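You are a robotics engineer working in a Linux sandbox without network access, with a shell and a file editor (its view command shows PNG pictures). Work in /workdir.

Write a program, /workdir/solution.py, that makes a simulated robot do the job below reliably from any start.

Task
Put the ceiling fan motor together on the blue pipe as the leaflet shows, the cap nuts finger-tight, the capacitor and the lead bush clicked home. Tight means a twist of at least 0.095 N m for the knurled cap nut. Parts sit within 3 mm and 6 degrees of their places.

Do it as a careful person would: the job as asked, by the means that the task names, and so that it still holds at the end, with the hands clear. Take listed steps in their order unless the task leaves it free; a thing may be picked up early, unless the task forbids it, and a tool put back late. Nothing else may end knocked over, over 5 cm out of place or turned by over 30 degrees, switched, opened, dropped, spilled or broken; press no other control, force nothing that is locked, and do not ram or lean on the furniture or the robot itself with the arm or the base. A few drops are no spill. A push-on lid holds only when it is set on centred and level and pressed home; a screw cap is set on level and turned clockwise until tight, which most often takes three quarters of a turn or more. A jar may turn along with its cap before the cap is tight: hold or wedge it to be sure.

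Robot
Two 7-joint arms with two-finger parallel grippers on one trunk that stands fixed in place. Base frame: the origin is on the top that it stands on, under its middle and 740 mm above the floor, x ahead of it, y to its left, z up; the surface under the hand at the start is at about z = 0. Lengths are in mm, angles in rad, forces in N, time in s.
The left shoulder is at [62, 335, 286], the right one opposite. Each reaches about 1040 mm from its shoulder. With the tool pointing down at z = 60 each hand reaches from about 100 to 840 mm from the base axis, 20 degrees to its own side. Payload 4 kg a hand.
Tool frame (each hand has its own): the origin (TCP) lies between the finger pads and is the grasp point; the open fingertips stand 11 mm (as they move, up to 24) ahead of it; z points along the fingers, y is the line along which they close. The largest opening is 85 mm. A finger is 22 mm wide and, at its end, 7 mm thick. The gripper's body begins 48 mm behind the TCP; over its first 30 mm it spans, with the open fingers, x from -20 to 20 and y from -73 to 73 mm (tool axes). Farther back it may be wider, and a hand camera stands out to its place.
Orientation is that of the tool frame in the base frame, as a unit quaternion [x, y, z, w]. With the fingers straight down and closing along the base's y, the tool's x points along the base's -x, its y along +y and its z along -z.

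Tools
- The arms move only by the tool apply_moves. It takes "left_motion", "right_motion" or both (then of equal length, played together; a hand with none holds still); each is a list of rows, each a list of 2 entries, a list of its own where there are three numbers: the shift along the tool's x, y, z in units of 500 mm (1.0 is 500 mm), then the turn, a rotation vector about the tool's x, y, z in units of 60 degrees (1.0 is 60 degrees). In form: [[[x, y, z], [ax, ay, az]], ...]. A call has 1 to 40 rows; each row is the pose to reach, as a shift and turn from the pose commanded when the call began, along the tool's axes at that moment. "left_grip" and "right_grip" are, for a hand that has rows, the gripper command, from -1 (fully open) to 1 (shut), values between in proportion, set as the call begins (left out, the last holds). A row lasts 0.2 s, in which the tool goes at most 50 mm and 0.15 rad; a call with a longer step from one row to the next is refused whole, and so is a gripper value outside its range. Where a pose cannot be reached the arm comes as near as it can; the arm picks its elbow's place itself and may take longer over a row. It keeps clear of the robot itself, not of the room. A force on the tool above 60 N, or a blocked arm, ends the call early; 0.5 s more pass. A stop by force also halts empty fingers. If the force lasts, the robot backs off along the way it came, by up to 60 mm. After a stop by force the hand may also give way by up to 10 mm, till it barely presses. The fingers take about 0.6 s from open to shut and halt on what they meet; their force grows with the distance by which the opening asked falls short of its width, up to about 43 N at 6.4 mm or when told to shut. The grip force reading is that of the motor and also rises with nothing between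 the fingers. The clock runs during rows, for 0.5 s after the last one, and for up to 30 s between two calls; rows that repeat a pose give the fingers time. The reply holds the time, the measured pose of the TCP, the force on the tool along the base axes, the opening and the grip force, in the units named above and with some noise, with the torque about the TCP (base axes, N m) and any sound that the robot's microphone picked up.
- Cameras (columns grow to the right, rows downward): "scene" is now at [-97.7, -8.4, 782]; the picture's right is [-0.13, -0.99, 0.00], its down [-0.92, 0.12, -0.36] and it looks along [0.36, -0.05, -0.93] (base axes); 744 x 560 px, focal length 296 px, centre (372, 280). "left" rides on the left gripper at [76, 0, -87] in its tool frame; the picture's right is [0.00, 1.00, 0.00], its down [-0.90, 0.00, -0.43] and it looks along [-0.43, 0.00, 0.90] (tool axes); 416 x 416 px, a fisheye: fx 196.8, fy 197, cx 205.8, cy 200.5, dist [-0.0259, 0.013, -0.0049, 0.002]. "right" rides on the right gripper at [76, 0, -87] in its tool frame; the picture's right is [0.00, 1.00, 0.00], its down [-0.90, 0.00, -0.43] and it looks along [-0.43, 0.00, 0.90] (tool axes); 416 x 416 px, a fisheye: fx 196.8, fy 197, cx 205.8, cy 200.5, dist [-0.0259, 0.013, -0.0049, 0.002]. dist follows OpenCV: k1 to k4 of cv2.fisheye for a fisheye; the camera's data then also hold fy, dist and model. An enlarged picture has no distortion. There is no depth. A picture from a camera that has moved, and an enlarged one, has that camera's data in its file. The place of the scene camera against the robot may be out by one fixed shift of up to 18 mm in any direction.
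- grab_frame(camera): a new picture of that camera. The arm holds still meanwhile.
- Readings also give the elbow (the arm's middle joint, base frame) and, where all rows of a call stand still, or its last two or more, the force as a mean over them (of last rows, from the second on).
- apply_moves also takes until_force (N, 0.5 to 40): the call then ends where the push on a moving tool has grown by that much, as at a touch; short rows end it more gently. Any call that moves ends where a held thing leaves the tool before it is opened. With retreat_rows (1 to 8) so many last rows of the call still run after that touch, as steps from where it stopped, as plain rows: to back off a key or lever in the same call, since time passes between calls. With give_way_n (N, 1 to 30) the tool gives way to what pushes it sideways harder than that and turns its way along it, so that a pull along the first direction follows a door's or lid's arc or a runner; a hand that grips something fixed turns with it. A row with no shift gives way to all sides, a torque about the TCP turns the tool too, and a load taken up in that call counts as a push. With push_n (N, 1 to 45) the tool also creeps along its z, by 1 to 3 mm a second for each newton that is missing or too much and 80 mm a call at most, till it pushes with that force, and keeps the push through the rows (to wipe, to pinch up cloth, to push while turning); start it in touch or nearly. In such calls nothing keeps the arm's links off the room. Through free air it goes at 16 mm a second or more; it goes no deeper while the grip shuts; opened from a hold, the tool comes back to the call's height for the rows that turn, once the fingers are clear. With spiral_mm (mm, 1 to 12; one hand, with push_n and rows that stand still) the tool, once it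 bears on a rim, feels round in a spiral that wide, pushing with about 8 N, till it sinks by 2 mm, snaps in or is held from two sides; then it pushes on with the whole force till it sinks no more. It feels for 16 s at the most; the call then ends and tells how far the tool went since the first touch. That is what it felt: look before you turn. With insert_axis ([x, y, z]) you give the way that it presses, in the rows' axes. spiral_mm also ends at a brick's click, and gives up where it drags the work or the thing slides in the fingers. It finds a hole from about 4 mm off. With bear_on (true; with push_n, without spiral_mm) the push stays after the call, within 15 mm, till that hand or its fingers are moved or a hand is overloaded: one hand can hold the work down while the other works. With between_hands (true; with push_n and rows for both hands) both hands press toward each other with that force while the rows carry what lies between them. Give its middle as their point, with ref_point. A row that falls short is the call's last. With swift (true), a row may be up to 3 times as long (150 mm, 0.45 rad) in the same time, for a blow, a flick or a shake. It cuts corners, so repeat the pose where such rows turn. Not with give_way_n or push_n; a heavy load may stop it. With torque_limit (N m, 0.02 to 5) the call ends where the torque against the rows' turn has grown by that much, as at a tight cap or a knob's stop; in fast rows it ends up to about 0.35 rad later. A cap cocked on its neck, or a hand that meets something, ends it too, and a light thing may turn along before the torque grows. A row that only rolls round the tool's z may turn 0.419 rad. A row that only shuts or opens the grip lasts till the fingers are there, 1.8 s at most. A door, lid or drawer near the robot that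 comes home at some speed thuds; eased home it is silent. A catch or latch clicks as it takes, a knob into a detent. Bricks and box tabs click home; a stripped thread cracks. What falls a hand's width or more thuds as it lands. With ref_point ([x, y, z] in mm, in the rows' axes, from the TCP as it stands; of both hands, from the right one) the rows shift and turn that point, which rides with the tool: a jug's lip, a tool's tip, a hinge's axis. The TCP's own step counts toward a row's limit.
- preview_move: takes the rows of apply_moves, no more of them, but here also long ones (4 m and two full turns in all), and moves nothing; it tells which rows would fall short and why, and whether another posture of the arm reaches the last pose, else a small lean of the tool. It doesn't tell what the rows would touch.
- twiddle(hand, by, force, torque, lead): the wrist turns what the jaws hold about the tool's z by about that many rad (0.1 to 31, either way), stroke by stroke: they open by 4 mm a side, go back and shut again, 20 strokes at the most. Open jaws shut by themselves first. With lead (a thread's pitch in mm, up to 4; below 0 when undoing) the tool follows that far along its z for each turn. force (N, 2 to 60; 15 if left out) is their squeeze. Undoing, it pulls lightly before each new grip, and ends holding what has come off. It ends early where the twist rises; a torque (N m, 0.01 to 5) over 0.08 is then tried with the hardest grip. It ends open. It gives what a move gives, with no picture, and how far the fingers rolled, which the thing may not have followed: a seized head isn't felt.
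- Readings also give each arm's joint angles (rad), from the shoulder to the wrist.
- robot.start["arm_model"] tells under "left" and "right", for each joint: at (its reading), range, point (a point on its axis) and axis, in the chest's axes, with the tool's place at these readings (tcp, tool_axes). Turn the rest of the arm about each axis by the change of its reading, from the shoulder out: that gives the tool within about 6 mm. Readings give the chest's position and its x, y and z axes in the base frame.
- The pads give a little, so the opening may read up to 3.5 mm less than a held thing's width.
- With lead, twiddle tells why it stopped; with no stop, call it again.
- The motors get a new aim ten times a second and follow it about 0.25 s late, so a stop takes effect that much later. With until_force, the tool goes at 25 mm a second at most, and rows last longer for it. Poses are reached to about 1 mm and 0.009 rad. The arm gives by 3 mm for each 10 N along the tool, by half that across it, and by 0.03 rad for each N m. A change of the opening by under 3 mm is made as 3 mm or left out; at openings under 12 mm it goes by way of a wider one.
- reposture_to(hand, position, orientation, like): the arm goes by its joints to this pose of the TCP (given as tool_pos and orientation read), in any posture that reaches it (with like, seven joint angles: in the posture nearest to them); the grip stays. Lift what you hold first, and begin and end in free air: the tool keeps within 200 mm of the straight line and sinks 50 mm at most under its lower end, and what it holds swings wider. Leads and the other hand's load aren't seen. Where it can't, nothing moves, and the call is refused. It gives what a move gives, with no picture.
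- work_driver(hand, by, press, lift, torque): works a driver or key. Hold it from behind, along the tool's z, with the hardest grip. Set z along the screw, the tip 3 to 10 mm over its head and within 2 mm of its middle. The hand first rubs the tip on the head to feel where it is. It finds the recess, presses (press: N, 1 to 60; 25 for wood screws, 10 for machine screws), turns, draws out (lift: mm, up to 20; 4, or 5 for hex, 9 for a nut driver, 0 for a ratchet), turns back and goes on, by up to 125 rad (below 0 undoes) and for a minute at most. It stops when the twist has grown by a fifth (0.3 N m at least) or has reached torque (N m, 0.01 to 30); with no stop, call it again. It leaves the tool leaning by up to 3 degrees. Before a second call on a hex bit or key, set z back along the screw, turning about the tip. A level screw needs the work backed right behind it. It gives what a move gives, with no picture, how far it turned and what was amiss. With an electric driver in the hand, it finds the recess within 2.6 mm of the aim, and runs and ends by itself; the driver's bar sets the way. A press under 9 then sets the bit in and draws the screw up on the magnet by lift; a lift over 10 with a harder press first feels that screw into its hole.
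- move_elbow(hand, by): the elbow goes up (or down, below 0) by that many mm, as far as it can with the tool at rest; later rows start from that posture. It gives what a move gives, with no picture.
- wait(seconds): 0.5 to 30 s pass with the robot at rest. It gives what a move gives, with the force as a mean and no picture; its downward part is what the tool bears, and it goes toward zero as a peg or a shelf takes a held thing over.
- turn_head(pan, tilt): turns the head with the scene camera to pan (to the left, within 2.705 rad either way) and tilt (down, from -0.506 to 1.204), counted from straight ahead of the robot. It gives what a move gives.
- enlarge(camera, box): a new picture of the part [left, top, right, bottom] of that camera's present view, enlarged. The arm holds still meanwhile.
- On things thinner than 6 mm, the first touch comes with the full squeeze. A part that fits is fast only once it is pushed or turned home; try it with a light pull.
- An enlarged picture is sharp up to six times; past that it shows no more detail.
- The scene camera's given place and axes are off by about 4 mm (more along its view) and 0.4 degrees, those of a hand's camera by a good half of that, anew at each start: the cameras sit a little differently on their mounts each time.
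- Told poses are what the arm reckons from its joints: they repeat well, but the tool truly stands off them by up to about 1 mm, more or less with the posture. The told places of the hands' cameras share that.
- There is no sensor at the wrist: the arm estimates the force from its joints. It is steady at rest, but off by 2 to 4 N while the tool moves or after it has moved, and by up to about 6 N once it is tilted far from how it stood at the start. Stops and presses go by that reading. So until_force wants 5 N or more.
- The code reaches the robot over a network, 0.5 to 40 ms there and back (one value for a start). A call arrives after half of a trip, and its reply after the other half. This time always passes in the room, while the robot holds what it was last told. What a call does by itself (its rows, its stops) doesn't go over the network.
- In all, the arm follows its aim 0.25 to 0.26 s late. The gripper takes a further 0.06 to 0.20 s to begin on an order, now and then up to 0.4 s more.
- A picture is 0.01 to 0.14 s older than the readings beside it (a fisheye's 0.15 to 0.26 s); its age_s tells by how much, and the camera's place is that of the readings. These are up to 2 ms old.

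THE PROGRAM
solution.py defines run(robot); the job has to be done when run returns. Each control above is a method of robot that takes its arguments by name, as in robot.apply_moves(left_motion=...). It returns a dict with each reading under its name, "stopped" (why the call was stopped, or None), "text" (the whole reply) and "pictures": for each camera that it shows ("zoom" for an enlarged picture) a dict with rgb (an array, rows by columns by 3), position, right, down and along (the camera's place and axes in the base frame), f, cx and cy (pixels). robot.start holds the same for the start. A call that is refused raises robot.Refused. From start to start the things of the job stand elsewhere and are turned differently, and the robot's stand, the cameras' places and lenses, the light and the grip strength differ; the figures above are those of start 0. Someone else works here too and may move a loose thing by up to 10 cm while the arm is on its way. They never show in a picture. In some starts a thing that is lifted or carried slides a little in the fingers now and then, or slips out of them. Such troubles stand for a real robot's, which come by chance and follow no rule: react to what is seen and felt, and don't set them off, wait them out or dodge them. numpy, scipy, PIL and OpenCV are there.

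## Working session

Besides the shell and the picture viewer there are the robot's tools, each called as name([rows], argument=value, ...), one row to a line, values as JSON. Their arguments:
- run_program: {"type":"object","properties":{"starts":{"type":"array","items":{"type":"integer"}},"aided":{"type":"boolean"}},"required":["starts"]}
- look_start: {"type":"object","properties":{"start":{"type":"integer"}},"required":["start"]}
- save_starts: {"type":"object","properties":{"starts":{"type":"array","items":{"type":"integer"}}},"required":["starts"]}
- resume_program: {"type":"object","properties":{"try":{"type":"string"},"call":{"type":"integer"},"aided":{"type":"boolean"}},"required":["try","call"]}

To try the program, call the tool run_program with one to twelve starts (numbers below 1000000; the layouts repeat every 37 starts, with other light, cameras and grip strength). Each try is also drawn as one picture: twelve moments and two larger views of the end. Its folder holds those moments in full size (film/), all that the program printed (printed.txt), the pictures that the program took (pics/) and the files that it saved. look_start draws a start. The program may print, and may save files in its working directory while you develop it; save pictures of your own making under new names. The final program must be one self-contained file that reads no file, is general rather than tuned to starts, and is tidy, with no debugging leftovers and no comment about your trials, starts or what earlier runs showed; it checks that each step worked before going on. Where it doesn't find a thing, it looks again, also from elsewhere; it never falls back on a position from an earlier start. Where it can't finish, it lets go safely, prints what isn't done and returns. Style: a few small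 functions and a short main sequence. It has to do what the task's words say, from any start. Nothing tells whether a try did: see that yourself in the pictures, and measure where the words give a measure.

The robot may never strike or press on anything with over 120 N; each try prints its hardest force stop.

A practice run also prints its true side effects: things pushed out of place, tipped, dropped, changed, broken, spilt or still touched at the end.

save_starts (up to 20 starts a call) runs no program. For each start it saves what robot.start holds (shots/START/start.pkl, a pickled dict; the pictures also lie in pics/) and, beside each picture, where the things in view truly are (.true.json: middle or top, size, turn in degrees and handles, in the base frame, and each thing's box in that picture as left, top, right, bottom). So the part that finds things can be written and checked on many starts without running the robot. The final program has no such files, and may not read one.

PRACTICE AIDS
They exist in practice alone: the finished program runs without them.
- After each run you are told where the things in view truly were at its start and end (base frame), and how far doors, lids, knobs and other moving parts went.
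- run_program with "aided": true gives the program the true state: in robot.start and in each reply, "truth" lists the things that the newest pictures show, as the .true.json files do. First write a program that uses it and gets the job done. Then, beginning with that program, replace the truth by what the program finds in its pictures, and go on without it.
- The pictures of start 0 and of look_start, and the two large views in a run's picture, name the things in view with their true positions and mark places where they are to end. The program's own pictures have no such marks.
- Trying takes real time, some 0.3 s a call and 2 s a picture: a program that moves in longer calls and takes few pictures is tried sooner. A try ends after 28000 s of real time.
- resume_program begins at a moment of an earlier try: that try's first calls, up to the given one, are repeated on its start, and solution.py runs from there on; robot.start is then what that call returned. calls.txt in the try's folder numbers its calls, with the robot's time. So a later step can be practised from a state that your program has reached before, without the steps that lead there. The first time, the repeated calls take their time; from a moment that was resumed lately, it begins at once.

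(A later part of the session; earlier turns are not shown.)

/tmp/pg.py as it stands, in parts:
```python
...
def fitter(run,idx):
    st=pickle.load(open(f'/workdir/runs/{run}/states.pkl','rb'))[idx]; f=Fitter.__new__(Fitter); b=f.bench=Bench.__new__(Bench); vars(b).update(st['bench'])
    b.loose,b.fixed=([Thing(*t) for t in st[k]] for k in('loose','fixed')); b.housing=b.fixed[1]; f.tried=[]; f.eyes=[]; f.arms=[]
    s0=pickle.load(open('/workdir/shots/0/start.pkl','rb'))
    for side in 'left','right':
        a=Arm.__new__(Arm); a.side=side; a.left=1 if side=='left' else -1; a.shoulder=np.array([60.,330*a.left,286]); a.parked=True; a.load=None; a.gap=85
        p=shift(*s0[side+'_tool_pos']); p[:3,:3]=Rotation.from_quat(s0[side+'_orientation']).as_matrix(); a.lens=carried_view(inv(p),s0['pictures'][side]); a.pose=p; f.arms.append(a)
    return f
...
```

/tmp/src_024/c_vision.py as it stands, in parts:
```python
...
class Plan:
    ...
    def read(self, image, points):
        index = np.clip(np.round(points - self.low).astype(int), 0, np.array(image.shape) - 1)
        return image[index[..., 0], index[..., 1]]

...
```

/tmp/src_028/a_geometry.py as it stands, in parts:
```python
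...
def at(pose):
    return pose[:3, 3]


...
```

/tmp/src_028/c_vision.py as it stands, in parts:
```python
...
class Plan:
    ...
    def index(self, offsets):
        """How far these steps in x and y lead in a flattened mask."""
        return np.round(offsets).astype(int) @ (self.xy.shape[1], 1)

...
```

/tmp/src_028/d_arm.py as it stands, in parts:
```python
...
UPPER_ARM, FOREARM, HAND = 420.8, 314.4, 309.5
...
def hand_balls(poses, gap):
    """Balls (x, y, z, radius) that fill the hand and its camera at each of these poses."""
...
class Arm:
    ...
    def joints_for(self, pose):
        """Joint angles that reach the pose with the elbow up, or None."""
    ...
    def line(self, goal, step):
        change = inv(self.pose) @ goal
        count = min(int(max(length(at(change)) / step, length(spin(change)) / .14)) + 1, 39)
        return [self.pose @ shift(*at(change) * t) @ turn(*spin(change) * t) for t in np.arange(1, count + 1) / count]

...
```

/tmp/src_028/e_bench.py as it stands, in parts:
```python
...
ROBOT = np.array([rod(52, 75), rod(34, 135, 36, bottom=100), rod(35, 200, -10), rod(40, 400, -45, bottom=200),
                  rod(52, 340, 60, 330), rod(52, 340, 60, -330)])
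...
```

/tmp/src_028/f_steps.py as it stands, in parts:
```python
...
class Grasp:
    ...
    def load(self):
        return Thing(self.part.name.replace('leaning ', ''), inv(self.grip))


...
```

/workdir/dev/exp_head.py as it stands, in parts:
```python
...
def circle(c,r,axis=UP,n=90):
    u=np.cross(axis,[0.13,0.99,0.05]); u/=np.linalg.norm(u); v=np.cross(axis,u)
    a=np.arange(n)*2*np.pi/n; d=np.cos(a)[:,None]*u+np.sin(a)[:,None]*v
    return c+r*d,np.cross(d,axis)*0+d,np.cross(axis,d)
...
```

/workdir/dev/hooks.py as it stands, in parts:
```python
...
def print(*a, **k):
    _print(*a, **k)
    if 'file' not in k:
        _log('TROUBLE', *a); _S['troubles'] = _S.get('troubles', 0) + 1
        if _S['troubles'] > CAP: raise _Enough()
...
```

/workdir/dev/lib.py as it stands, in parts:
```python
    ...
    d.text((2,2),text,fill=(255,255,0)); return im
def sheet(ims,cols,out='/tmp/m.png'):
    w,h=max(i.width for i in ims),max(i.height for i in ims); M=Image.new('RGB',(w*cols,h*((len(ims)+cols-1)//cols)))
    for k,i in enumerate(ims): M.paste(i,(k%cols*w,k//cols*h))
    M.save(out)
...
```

```bash
cd /workdir; cat dev/hooks.py; cat build.sh; cat /tmp/sub.py; cat /tmp/pg.py; ls dev; ls runs | tail -20
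```

```text
# ================= development hooks
import pickle, sys, time, traceback
np.set_printoptions(precision=1, suppress=True, linewidth=200)
_LOG = open('log.txt', 'w'); _FITS = []; _S = {'n': 0, 't': 0, 'truth': []}
def _log(*a): print('%4d %6.0f' % (_S['n'], _S['t']), *a, file=_LOG, flush=True)
def _p(pose): return '[%.1f %.1f %.1f | tilt %.1f yaw %.1f]' % (*at(pose), np.degrees(np.arccos(min(1, abs(pose[2, 2])))), np.degrees(heading(pose)))
class _Robot:
    def __init__(s, r): s.r = r; s.Refused = r.Refused; s.start = r.start
    def __getattr__(s, name):
        def f(**k):
            try: rep = getattr(s.r, name)(**k)
            except s.Refused as e: _log('   REFUSED', name, e, np.array(k.get('position', 0)), np.array(k.get('like', 0))); raise
            _S['n'] += 1; _S['t'] = rep.get('time', _S['t'])
            for v in (rep.get('pictures') or {}).values(): v['id'] = _S['n']
            side = k.get('hand') or next((a for a in ('left', 'right') if a + '_motion' in k), None)
            extra = {a: (round(b, 2) if isinstance(b, float) else b) for a, b in k.items() if a in ('until_force', 'spiral_mm', 'left_grip', 'right_grip', 'by', 'camera')}
            if side and side + '_tool_pos' in rep:
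                _log('    .', name[:5], side[0], extra or '', np.array(rep[side + '_tool_pos']), 'F', np.array(rep[side + '_ft_force']), 'gap', rep[side + '_finger_gap'], 'gf', rep[side + '_gripper_force'], rep['stopped'] or '', ('HEARD' + rep['text'].partition('heard:')[2][:40].split('\n')[0]) if 'heard:' in rep['text'] else '')
            else: _log('    .', name[:5], extra or '', rep['text'][:150] if name == 'preview_move' and 'short' in rep['text'] else '')
            if rep.get('truth') and rep.get('pictures'): _S['truth'] = rep['truth']
            return rep
        return f
def _near(pose):
    T = [t for t in _S['truth'] if 'centre' in t]
    if not T: return ''
    t = min(T, key=lambda t: length(np.array(t['centre']) - at(pose) - (0, 0, t['size'][2] / 2)))
    return 'TRUTH %s %s foot %s tilt %s yaw %s' % (t['name'][-12:], t['centre'], t['foot_top_z'][0], t['tilt'], t['yaw'])
_fit = fit
def fit(model, spread, reach):
    x, q = _fit(model, spread, reach); who = sys._getframe(1).f_code.co_name
    if who == 'refine': who = sys._getframe(2).f_code.co_name
    if who == 'sought': who = sys._getframe(3).f_code.co_name
    a, b = model(0 * x), model(x)
    strip = lambda v: {k: w for k, w in v.items() if k != 'rgb'}
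    _FITS.append(dict(who=who, q=q, x=x, step=_S.get('step'), before=[(strip(v), p, e) for v, p, e in a], after=[(strip(v), p, e) for v, p, e in b]))
    pickle.dump(_FITS, open('fits.pkl', 'wb'))
    _log('  fit', who, 'q %.2f' % q, 'x', ' '.join('%.2f' % v if s > .15 else '%.3f' % v for v, s in zip(x, spread)), _p(b[0][1]), _near(b[0][1]))
    return x, q
def _trace(cls, name, show=None):
    old = getattr(cls, name)
    def new(self, *a):
        if not show: _log(name, *(getattr(x, 'name', None) or getattr(x, 'side', None) or (x[0] if isinstance(x, np.ndarray) else '') for x in a))
        if name == 'handle': _S['step'] = a[0].name
        r = old(self, *a)
        if show: _log(name, show(self, r, *a))
        return r
    setattr(cls, name, new)
for _n in "search", "handle", "look_into", 'survey', 'set_down', 'put', 'confirm', 'calibrate', 'empty_pipe': _trace(Fitter, _n)
_trace(Bench, 'set_site', lambda b, r, *a: _p(b.site))
_trace(Bench, 'update', lambda b, r, *a: '; '.join('%s %.0f,%.0f %d' % (t.name, *at(t.pose)[:2], 100 * t.score) for t in b.loose))
_trace(Fitter, 'prepare', lambda f, r: (_p(f.bench.housing.pose), f.head_error, [a.lens_error * (1, 1, 1, 1e3, 1e3, 1e3) for a in f.arms]))
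_trace(Fitter, 'sight', lambda f, g, *a: '%s %s %s tool %s' % (g.arm.side, g.part.name, _p(g.part.pose), _p(g.pose)))
_TRUE = {'black bearing': 'black-sealed', 'blue bearing': 'blue-sealed', 'stator': 'fan stator', 'spacer': 'spacer', 'cover': 'cover', 'washer': 'washer', 'nut': 'cap nut', 'clip': 'clip', 'capacitor': 'running', 'bush': 'bush', 'housing': 'housing'}
def _same(thing):
    T = [t for t in _S['truth'] if 'centre' in t and _TRUE[thing.part] in t['name'] and not t['name'].endswith(('rest', 'rail'))]
    mid = carry(thing.pose, (19 * (thing.name == 'clip'), 0, thing.kind.height / 2))
    t = min(T, key=lambda t: length(np.array(t['centre']) - mid), default=None)
    return (length(np.array(t['centre']) - mid), 'TRUE %s foot %s tilt %s' % (t['centre'], t['foot_top_z'][0], t['tilt'])) if t else (-1, 'not listed')
_tumbled = tumbled
def tumbled(views, thing):
    pose = _tumbled(views, thing); _log('  tumbled', thing.name, _p(thing.pose), '->', _p(pose), 'axis', pose[:3, 2] * 100, '%.1f %s' % _same(Thing(thing.name, pose))); return pose
_is_seated = is_seated
def is_seated(arm, thing):
    ok = _is_seated(arm, thing); d, text = _same(thing)
    _log('  seated', thing.name, ok, '%.1f' % d, text, 'DISAGREES' * int(d >= 0 and ok != (d < 4)))
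    return ok
_print = print
def print(*a, **k):
    _print(*a, **k)
    if 'file' not in k:
        _log('TROUBLE', *a); _S['troubles'] = _S.get('troubles', 0) + 1
        if _S['troubles'] > CAP: raise _Enough()
class _Enough(BaseException): pass
if FAST:
    for _s in STEPS:
        if _s.finish == 'screw': _s.home = 95.3
    def screw(arm, step): arm.call('twiddle', hand=arm.side, by=3, force=15, torque=.15, lead=.8)
if UPTO is not None: STEPS = STEPS[:UPTO]
_STATES = {}; _install = Fitter.install
def _save(f, step):
    b = f.bench; T = lambda ts: [(t.name, t.pose, t.score) for t in ts]
    if step in STEPS:
        _STATES[STEPS.index(step)] = dict(call=_S['n'], bench={k: v for k, v in vars(b).items() if k not in ('loose', 'fixed', 'housing')}, loose=T(b.loose), fixed=T(b.fixed),
            head=f.head_error, arms=[(a.lens_error, a.parked) for a in f.arms])
        pickle.dump(_STATES, open('states.pkl', 'wb'))
def _restore(f):
    import base64, zlib
    st = pickle.loads(zlib.decompress(base64.b64decode(STATE))); b = f.bench = Bench.__new__(Bench); vars(b).update(st['bench'])
    b.loose, b.fixed = ([Thing(*t) for t in st[k]] for k in ('loose', 'fixed')); b.housing = b.fixed[1]; f.head_error = st['head']
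    for a, (e, p) in zip(f.arms, st['arms']): a.lens_error, a.parked = e, p
def install(f, step): _save(f, step); return _install(f, step)
Fitter.install = install
if STATE:
    Fitter.prepare = _restore; Fitter.take_stock = lambda f: None; STEPS = STEPS[FROM:]
_run = run
def run(robot):
    try: _run(_Robot(robot))
    except _Enough: _log('CAP')
    except Exception: _log(traceback.format_exc()); raise
    _log('END')
#!/bin/bash
# build.sh final | dev | fast  [steps to do] [cap on troubles] [run to resume] [step to resume at] [extra hook file]
cd /workdir
cat src/*.py | sed -e :a -e '/^\n*$/{$d;N;ba' -e '}' > solution.py
if [ "$1" != final ]; then (echo; echo "FAST, UPTO, CAP = $([ "$1" = fast ] && echo True || echo False), ${2:-None}, ${3:-10}"
  if [ -n "$4" ] && [ "$4" != - ]; then python3 -c "
import pickle,base64,zlib,sys
st=pickle.load(open('runs/$4/states.pkl','rb'))[$5]; print('resume at call',st['call'],file=sys.stderr)
print('FROM, STATE = $5,',repr(base64.b64encode(zlib.compress(pickle.dumps(st))).decode()))"; else echo "STATE = None"; fi
  cat dev/hooks.py $6) >> solution.py; fi
python3 -m py_compile solution.py && wc -l solution.py
def sub(p,*pairs):
    p='/workdir/src/'+p; s=open(p).read()
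    for a,b in pairs:
        assert s.count(a)==1,(p,a,s.count(a)); s=s.replace(a,b)
    open(p,'w').write(s)
def cut(p,a,b):
    s=open('/workdir/src/'+p).read(); i=s.index(a); return s[i:s.index(b,i)]
exec(open('/workdir/dev/lib.py').read())
def fitter(run,idx):
    st=pickle.load(open(f'/workdir/runs/{run}/states.pkl','rb'))[idx]; f=Fitter.__new__(Fitter); b=f.bench=Bench.__new__(Bench); vars(b).update(st['bench'])
    b.loose,b.fixed=([Thing(*t) for t in st[k]] for k in('loose','fixed')); b.housing=b.fixed[1]; f.tried=[]; f.eyes=[]; f.arms=[]
    s0=pickle.load(open('/workdir/shots/0/start.pkl','rb'))
    for side in 'left','right':
        a=Arm.__new__(Arm); a.side=side; a.left=1 if side=='left' else -1; a.shoulder=np.array([60.,330*a.left,286]); a.parked=True; a.load=None; a.gap=85
        p=shift(*s0[side+'_tool_pos']); p[:3,:3]=Rotation.from_quat(s0[side+'_orientation']).as_matrix(); a.lens=carried_view(inv(p),s0['pictures'][side]); a.pose=p; f.arms.append(a)
    return f
def show(g): return 'NONE' if g is None else '%s tool %s lean %.0f yaw %.0f firm %s flush %s'%(g.arm.side,at(g.pose),np.degrees(np.arccos(-g.pose[2,2])),np.degrees(heading(g.pose)),g.firm,g.flush)
if __name__=='__main__':
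    f=fitter('024_start22',8)
    for k in range(5):
        t=time.time(); g=f.plan_grasp(STEPS[8]); print(show(g),'%.1fs'%(time.time()-t)); f.tried.append((g.arm,g.pose))
    f=fitter('024_start30',11); f.bench.loose=[t for t in f.bench.loose if t.name!='nut']; site=f.bench.site
    for r in 120,95,80:
      for a in range(0,360,45):
        nut=Thing('nut',shift(*at(site)[:2]+r*np.array([.55,-.835]),6.9)@turn(z=np.radians(a))@turn(y=np.pi/2)@shift(z=-7.5)); f.bench.loose.append(nut)
        t=time.time(); g=f.plan_grasp(STEPS[11]); rest=g and f.plan_rest(g.arm,g.load)
        print(r,a,show(g),'|',None if rest is None else (at(rest),'lean %.0f'%np.degrees(np.arccos(-rest[2,2])),at(rest@g.load.pose),(rest@g.load.pose)[:3,2]),'%.1fs'%(time.time()-t)); f.bench.loose.remove(nut)
base0.py
base1.py
base2.py
cases.py
exp_all.py
exp_head.py
exp_lib.py
exp_nut2.py
exp_probe.py
exp_wash.py
fake.py
holds.py
hooks.py
inject.py
lib.py
looks.py
mont.py
ortho.py
util.py
vis1.py
024_start30
024_start31
025_start30
026_start30
027_start30
028_start37
028_start43
028_start44
028_start46
028_start49
028_start50
028_start53
028_start59
028_start63
028_start65
028_start66
028_start67
029_start2
029_start3
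029_start4
```

```bash
cd /workdir; cat > /tmp/pr.py <<'E'
import pickle, re, collections
import numpy as np
D=[]
for s in (2,3,4):
    D+=pickle.load(open(f'/workdir/runs/029_start{s}/probe.pkl','rb'))
print(len(D))
c=collections.Counter()
for side,reg,pose,text,secs in D:
    t=re.sub(r'-?\d+(\.\d+)?','N',text)
    c[(side,reg,t)]+=1
for k,v in c.most_common(40): print(v,k)
print(np.mean([d[4] for d in D]))
E
python3 /tmp/pr.py | cut -c1-420
```

```text
1530
361 ('left', 'base', 'every row is in reach')
296 ('right', 'trunk', 'every row is in reach')
146 ('right', 'base', 'every row is in reach')
111 ('left', 'base', "left hand would fall short: row N, N (row N: the arm would meet the robot's body; short by N mm and N rad; another posture of the arm reaches the last pose)")
87 ('right', 'base', 'right hand would fall short: row N, N (row N: the arm would meet the other arm; short by N mm and N rad; no clear posture reaches the last pose from here; it does with the tool turned by [N, N, N] rad about the base axes)')
75 ('right', 'base', 'right hand would fall short: row N, N (row N: the arm would meet the other arm; short by N mm and N rad; another posture of the arm reaches the last pose)')
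72 ('right', 'base', 'right hand would fall short: row N, N (row N: the arm would meet the other arm; short by N mm and N rad; no clear posture reaches the last pose from here)')
43 ('right', 'trunk', "right hand would fall short: row N, N (row N: the arm would meet the robot's body; short by N mm and N rad; another posture of the arm reaches the last pose)")
42 ('right', 'trunk', "right hand would fall short: row N, N (row N: the arm would meet the robot's body; short by N mm and N rad; no clear posture reaches the last pose from here; it does with the tool turned by [N, N, N] rad about the base axes)")
36 ('right', 'base', 'right hand would fall short: row N (row N: the arm would meet the other arm; short by N mm and N rad; no clear posture reaches the last pose from here; it does with the tool turned by [N, N, N] rad about the base axes)')
30 ('right', 'trunk', "right hand would fall short: row N, N (row N: the arm would meet the robot's body; short by N mm and N rad; no clear posture reaches the last pose from here)")
22 ('right', 'trunk', 'right hand would fall short: row N, N (row N: the arm would meet the other arm; short by N mm and N rad; no clear posture reaches the last pose from here; it does with the tool turned by [N, N, N] rad about the base axes)')
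21 ('right', 'trunk', 'right hand would fall short: row N, N (row N: the arm would meet the other arm; short by N mm and N rad; no clear posture reaches the last pose from here)')
18 ('right', 'base', 'right hand would fall short: row N (row N: the arm would meet the other arm; short by N mm and N rad; another posture of the arm reaches the last pose)')
16 ('right', 'base', 'right hand would fall short: row N, N (row N: joint N at its end (N is at the shoulder); short by N mm and N rad; no clear posture reaches the last pose from here; it does with the tool turned by [N, N, N] rad about the base axes)')
16 ('right', 'base', 'right hand would fall short: row N, N (row N: joint N at its end (N is at the shoulder); short by N mm and N rad; another posture of the arm reaches the last pose)')
15 ('right', 'base', 'right hand would fall short: row N, N (row N: joint N at its end (N is at the shoulder); short by N mm and N rad; no clear posture reaches the last pose from here)')
12 ('right', 'trunk', 'right hand would fall short: row N (row N: the arm would meet the other arm; short by N mm and N rad; no clear posture reaches the last pose from here; it does with the tool turned by [N, N, N] rad about the base axes)')
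11 ('left', 'base', "left hand would fall short: row N, N (row N: the arm would meet the robot's body; short by N mm and N rad; no clear posture reaches the last pose from here; it does with the tool turned by [N, N, N] rad about the base axes)")
11 ('left', 'base', "left hand would fall short: row N (row N: the arm would meet the robot's body; short by N mm and N rad; no clear posture reaches the last pose from here; it does with the tool turned by [N, N, N] rad about the base axes)")
9 ('right', 'trunk', "right hand would fall short: row N (row N: the arm would meet the robot's body; short by N mm and N rad; no clear posture reaches the last pose from here)")
9 ('left', 'base', "left hand would fall short: row N, N (row N: the arm would meet the robot's body; short by N mm and N rad; no clear posture reaches the last pose from here)")
8 ('right', 'trunk', "right hand would fall short: row N (row N: the arm would meet the robot's body; short by N mm and N rad; no clear posture reaches the last pose from here; it does with the tool turned by [N, N, N] rad about the base axes)")
8 ('right', 'trunk', "right hand would fall short: row N (row N: the arm would meet the robot's body; short by N mm and N rad; another posture of the arm reaches the last pose)")
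7 ('right', 'base', 'right hand would fall short: row N (row N: joint N at its end (N is at the shoulder); short by N mm and N rad; another posture of the arm reaches the last pose)')
7 ('right', 'base', "right hand would fall short: row N, N (row N: the arm would meet the robot's body; short by N mm and N rad; another posture of the arm reaches the last pose)")
6 ('left', 'base', "left hand would fall short: row N (row N: the arm would meet the robot's body; short by N mm and N rad; another posture of the arm reaches the last pose)")
5 ('right', 'trunk', 'right hand would fall short: row N, N (row N: the arm would meet the other arm; short by N mm and N rad; another posture of the arm reaches the last pose)')
4 ('right', 'trunk', 'right hand would fall short: row N, N (row N: joint N at its end (N is at the shoulder); short by N mm and N rad; another posture of the arm reaches the last pose)')
3 ('right', 'base', "right hand would fall short: row N (row N: the arm would meet the robot's body; short by N mm and N rad; another posture of the arm reaches the last pose)")
3 ('right', 'base', 'right hand would fall short: row N, N (row N: joint N, N at its end (N is at the shoulder); short by N mm and N rad; another posture of the arm reaches the last pose)')
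3 ('right', 'trunk', 'right hand would fall short: row N (row N: joint N at its end (N is at the shoulder); short by N mm and N rad; another posture of the arm reaches the last pose)')
3 ('right', 'trunk', 'right hand would fall short: row N (row N: the arm would meet the other arm; short by N mm and N rad; another posture of the arm reaches the last pose)')
3 ('right', 'base', 'right hand would fall short: row N, N (row N: joint N, N at its end (N is at the shoulder); short by N mm and N rad; no clear posture reaches the last pose from here; it does with the tool turned by [N, N, N] rad about the base axes)')
2 ('right', 'trunk', 'right hand would fall short: row N, N (row N: joint N at its end (N is at the shoulder); short by N mm and N rad; no clear posture reaches the last pose from here; it does with the tool turned by [N, N, N] rad about the base axes)')
2 ('right', 'base', "right hand would fall short: row N (row N: the arm would meet the robot's body; short by N mm and N rad; no clear posture reaches the last pose from here; it does with the tool turned by [N, N, N] rad about the base axes)")
1 ('right', 'base', 'right hand would fall short: row N, N (row N: joint N, N at its end (N is at the shoulder); short by N mm and N rad; no clear posture reaches the last pose from here)')
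1 ('right', 'base', 'right hand would fall short: row N (row N: the arm would meet the other arm; short by N mm and N rad; no clear posture reaches the last pose from here)')
1 ('right', 'trunk', 'right hand would fall short: row N, N (row N: joint N at its end (N is at the shoulder); short by N mm and N rad; no clear posture reaches the last pose from here)')
1 ('right', 'trunk', 'right hand would fall short: row N (row N: joint N, N at its end (N is at the shoulder); short by N mm and N rad; another posture of the arm reaches the last pose)')
0.5744793890348447
```

```bash
cd /workdir; cat dev/exp_probe.py | head -60; cat > /tmp/pr2.py <<'E'
exec(open('/tmp/pg.py').read().split("if __name__")[0])
D=[]
for s in (2,3,4):
    D+=pickle.load(open(f'/workdir/runs/029_start{s}/probe.pkl','rb'))
f=fitter('028_start59',5)
A={a.side:a for a in f.arms}
def rodroom(balls,r):
    x,y,inner,outer,bottom,top=r
    side=np.hypot(balls[:,0]-x,balls[:,1]-y)-outer; level=np.maximum(bottom-balls[:,2],balls[:,2]-top)
    return (np.where((side>0)&(level>0),np.hypot(side,level),np.maximum(side,level))-balls[:,3]).min()
R=[]
for side,reg,pose,text,secs in D:
    a=A[side]; q=a.joints_for(pose)
    lab='ok' if 'every' in text else ('soft' if 'another posture' in text else 'hard')
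    why='' if lab=='ok' else ('body' if "robot's body" in text else 'arm' if 'other arm' in text else 'joint')
    b=hand_balls([pose],26)
    R.append(dict(side=side,reg=reg,pose=pose,lab=lab,why=why,q=q,left=rodroom(b,ROBOT[4]),trunk=min(rodroom(b,r) for r in ROBOT[:4]),row1=' 1' in text.split('(')[0],text=text))
pickle.dump(R,open('/tmp/R.pkl','wb'))
import matplotlib; matplotlib.use('Agg'); import matplotlib.pyplot as plt
fig,ax=plt.subplots(2,3,figsize=(18,12))
C={'ok':'g','soft':'orange','hard':'r'}; M={'':'o','body':'s','arm':'^','joint':'x'}
for i,(side,reg) in enumerate([('right','base'),('right','trunk'),('left','base')]):
    for r in R:
        if (r['side'],r['reg'])==(side,reg):
            w=at(r['pose'])-HAND*r['pose'][:3,2]
            ax[0,i].scatter(*w[:2],c=C[r['lab']],marker=M[r['why']],s=18)
            ax[1,i].scatter(r['left'] if reg=='base' else r['trunk'],r['q'][0] if r['q'] is not None else 0,c=C[r['lab']],marker=M[r['why']],s=18)
    ax[0,i].set_title(side+' '+reg+' wrist xy'); ax[0,i].set_aspect('equal'); ax[0,i].grid(); ax[1,i].grid()
plt.tight_layout(); plt.savefig('/tmp/m.png',dpi=80)
E
python3 /tmp/pr2.py
```

```text
def run(robot):
    arms = [Arm(robot, 'left'), Arm(robot, 'right')]
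    rng = np.random.default_rng(int(abs(robot.start['left_tool_pos'][0] * 10))); out = []
    for a in arms: park(None, a); a.grip(26)
    def sample(arm, region):
        while True:
            if region == 'base':
                r, t = rng.uniform(70, 210), rng.uniform(-np.pi, np.pi); xy = 60 + r * np.cos(t), 330 + r * np.sin(t); z = rng.uniform(26, 42)
            else: xy = rng.uniform(-160, 200), rng.uniform(-200, 330); z = rng.choice([28, 215, 300])
            pose = shift(*xy, z) @ pointing(rng.uniform(-np.pi, np.pi), rng.choice([0, 0, .17, -.17, .35, -.35, .52, -.52, .75, -.75]))
            q = arm.joints_for(pose)
            if q is not None and (abs(q) < LIMITS).all(): return pose
    for arm, region, hub in (arms[1], 'base', (260, 200, 300)), (arms[1], 'trunk', (250, 0, 300)), (arms[0], 'base', (330, 330, 300)):
        arm.jump(porch(arm)); arm.jump(shift(*hub) @ pointing(np.arctan2(hub[1] - arm.shoulder[1], hub[0] - 60)))
        for i in range(170):
            pose = sample(arm, region); t = time.time()
            try: text = robot.preview_move(**arm.rows([shift(z=max(0, 300 - pose[2, 3])) @ pose, pose]))['text']
            except robot.Refused as e: text = 'REFUSED %s' % e
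            out.append((arm.side, region, pose, text, time.time() - t)); pickle.dump(out, open('probe.pkl', 'wb'))
        park(None, arm)Traceback (most recent call last):
  File "/tmp/pr2.py", line 19, in <module>
    import matplotlib; matplotlib.use('Agg'); import matplotlib.pyplot as plt
    ^^^^^^^^^^^^^^^^^
ModuleNotFoundError: No module named 'matplotlib'
```

```bash
cd /workdir; python3 - <<'E'
s=open('/tmp/pr2.py').read()
s=s[:s.index('import matplotlib')]+'''
C={'ok':(0,170,0),'soft':(0,170,255),'hard':(0,0,255)}
def scatter(pts,title,step):
    im=np.full((560,600,3),255,np.uint8); P=np.array([p[:2] for p in pts],float); lo,hi=P.min(0),P.max(0); lo-=(hi-lo)*.06; hi+=(hi-lo)*.03
    T=lambda p:(int((p[0]-lo[0])/(hi[0]-lo[0])*600),int(560-(p[1]-lo[1])/(hi[1]-lo[1])*560))
    for k in 0,1:
        for v in np.arange(np.ceil(lo[k]/step[k])*step[k],hi[k],step[k]):
            a,b=lo.copy(),hi.copy(); a[k]=b[k]=v; cv2.line(im,T(a),T(b),(220,220,220)); x,y=T(a); cv2.putText(im,'%g'%round(v,2),(x+2,min(y,555)),0,.35,(0,0,0))
    for x,y,lab,why in pts:
        if why in('','body'): cv2.circle(im,T((x,y)),3,C[lab],-1)
        else: cv2.drawMarker(im,T((x,y)),C[lab],cv2.MARKER_TRIANGLE_UP if why=='arm' else cv2.MARKER_TILTED_CROSS,7)
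    cv2.putText(im,title,(40,15),0,.5,(0,0,0)); return im
rows=[[],[]]
for side,reg in [('right','base'),('right','trunk'),('left','base')]:
    S=[r for r in R if (r['side'],r['reg'])==(side,reg)]
    rows[0].append(scatter([(*(at(r['pose'])-HAND*r['pose'][:3,2])[:2],r['lab'],r['why']) for r in S],side+' '+reg+' wrist xy',(50,50)))
    rows[1].append(scatter([(r['left'] if reg=='base' else r['trunk'],r['q'][0],r['lab'],r['why']) for r in S],'room vs swing',(20,.25)))
cv2.imwrite('/tmp/m.png',np.vstack([np.hstack(r) for r in rows]))
'''
open('/tmp/pr2.py','w').write(s)
E
python3 /tmp/pr2.py
```

```text
(no output)
```

View /tmp/m.png

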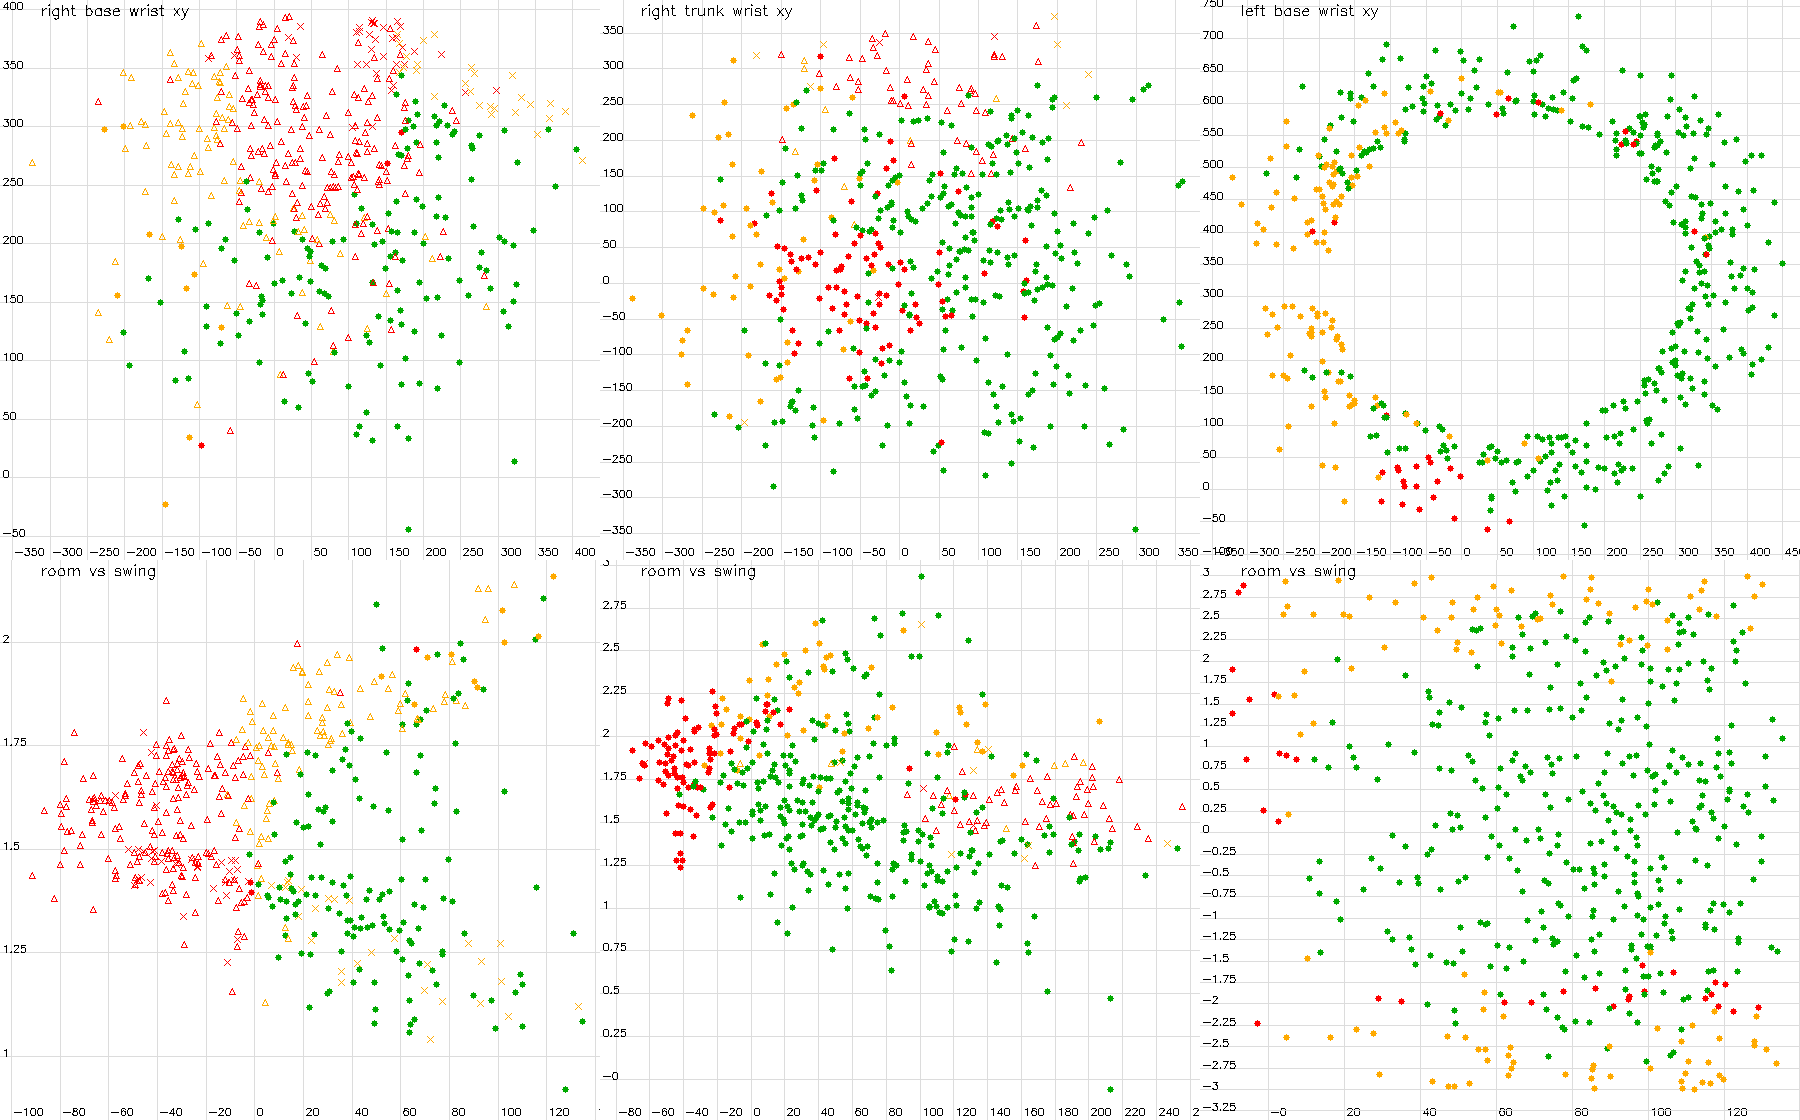

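```bash
cd /workdir; grep -h REFUSED runs/02[2-8]*/log.txt | sed -E 's/^ *[0-9]+ +[0-9]+ +//' | cut -c1-330 | sort | uniq -c | sort -rn | awk '{ $1=$1; print }' | head -70
```

```text
23 REFUSED reposture_to it found no way there; nothing moved [-69.2 349.8 305. ] [ 1.9 0.8 -0. 0.7 0.3 1.4 2.3]
22 REFUSED reposture_to it found no way there; nothing moved [-91.2 311.7 305. ] [ 1.9 0.8 -0. 0.7 0.2 1.5 -0.8]
22 REFUSED reposture_to it found no way there; nothing moved [-91.2 311.7 215. ] [ 1.9 0.8 -0. 1. 0.2 1.2 -0.9]
21 REFUSED reposture_to it found no way there; nothing moved [-69.2 349.8 215. ] [ 1.9 0.8 -0. 1. 0.3 1.1 2.2]
12 REFUSED reposture_to it found no way there; nothing moved [ -83.1 -196.9 215. ] [ 2.2 0.5 0. 1.8 1. 0.8 -1.8]
10 REFUSED reposture_to it found no way there; nothing moved [-123.7 -30.5 215. ] [2.1 0.6 0. 1.4 0. 1.5 0. ]
6 REFUSED reposture_to it found no way there; nothing moved [-143.4 49.7 305. ] [ 2.4 0.1 0. 1.8 0.3 1.2 -1.5]
4 REFUSED reposture_to it found no way there; nothing moved [415. 196.5 221.8] [ 1.3 0.6 -0. 2. -1.1 -0.8 0.5]
4 REFUSED reposture_to it found no way there; nothing moved [413.6 191.9 221.5] [ 1.3 0.6 -0. 2. -1. -0.8 0.5]
4 REFUSED reposture_to it found no way there; nothing moved [ 86.2 120.3 215. ] [ 1.8 0.8 -0. 1.3 0.5 1.6 -2.5]
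4 REFUSED reposture_to it found no way there; nothing moved [ 117.3 -213.3 217. ] [ 1.5 0.6 0. 1.3 0. 1.2 -0.7]
4 REFUSED reposture_to it found no way there; nothing moved [ 117. -213.4 217. ] [1.5 0.6 0. 1.3 0. 1.2 2.5]
4 REFUSED reposture_to it found no way there; nothing moved [ 116.8 -212.6 288.2] [ 1.5 0.6 0. 1.1 0. 1.4 -0.7]
4 REFUSED reposture_to it found no way there; nothing moved [ 108.5 -188.7 215. ] [ 1.9 0.7 0. 1.4 0.7 1.3 -2.1]
4 REFUSED reposture_to it found no way there; nothing moved [ 69. -164.4 215. ] [ 1.9 0.7 0. 1.4 0.7 1.4 -2.2]
3 REFUSED reposture_to it found no way there; nothing moved [-68.6 364. 310. ] [ 1.9 1. -0. 0.4 0.3 1.6 -1.1]
3 REFUSED reposture_to it found no way there; nothing moved [ 14.1 255.4 215. ] [ 2. 0.7 -0. 1.4 0.8 1.1 -1.9]
2 REFUSED reposture_to it found no way there; nothing moved [296.4 99.4 214.1] [ 1.3 0.3 -0. 2. 0.7 0.6 1.8]
2 REFUSED reposture_to it found no way there; nothing moved [190.6 -61.3 221.4] [ 1.8 0.8 0. 1.5 0.7 1.7 -2.6]
2 REFUSED reposture_to it found no way there; nothing moved [-91.1 311.9 305. ] [ 1.9 0.8 -0. 0.7 0.2 1.5 -0.8]
2 REFUSED reposture_to it found no way there; nothing moved [-91.1 311.9 215. ] [ 1.9 0.8 -0. 1. 0.2 1.2 -0.9]
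2 REFUSED reposture_to it found no way there; nothing moved [-123.7 -30.5 305. ] [2.1 0.5 0. 1.3 0. 1.7 0. ]
2 REFUSED reposture_to it found no way there; nothing moved [ 13.6 255. 305. ] [ 2. 0.6 -0. 1.3 0.7 1.3 -1.7]
2 REFUSED reposture_to it found no way there; nothing moved [ 13.6 255. 215. ] [ 2. 0.7 -0. 1.4 0.8 1.1 -1.9]
1 REFUSED reposture_to it found no way there; nothing moved [296.4 99.4 304.1] [ 1.3 0.2 -0. 1.8 0.5 0.8 2.1]
1 REFUSED reposture_to it found no way there; nothing moved [262.1 -80.8 311.2] [ 1.6 0.7 0. 1.4 0.9 1.8 -2.3]
1 REFUSED reposture_to it found no way there; nothing moved [237.2 83.4 311.4] [ 1.7 0.7 -0. 1.3 0.8 1.8 -2.3]
1 REFUSED reposture_to it found no way there; nothing moved [188.5 56.3 222.1] [ 1.8 0.8 -0. 1.5 0.7 1.7 -2.6]
1 REFUSED reposture_to it found no way there; nothing moved [-68.6 364. 220. ] [ 1.9 0.9 -0. 0.7 0.3 1.3 -1.2]
1 REFUSED reposture_to it found no way there; nothing moved [ 454.1 -210.4 222. ] [ 0.8 0.9 -0. 1.4 0.7 1.8 -2.6]
1 REFUSED reposture_to it found no way there; nothing moved [ 14.1 255.4 305. ] [ 2. 0.6 -0. 1.3 0.7 1.3 -1.7]
```

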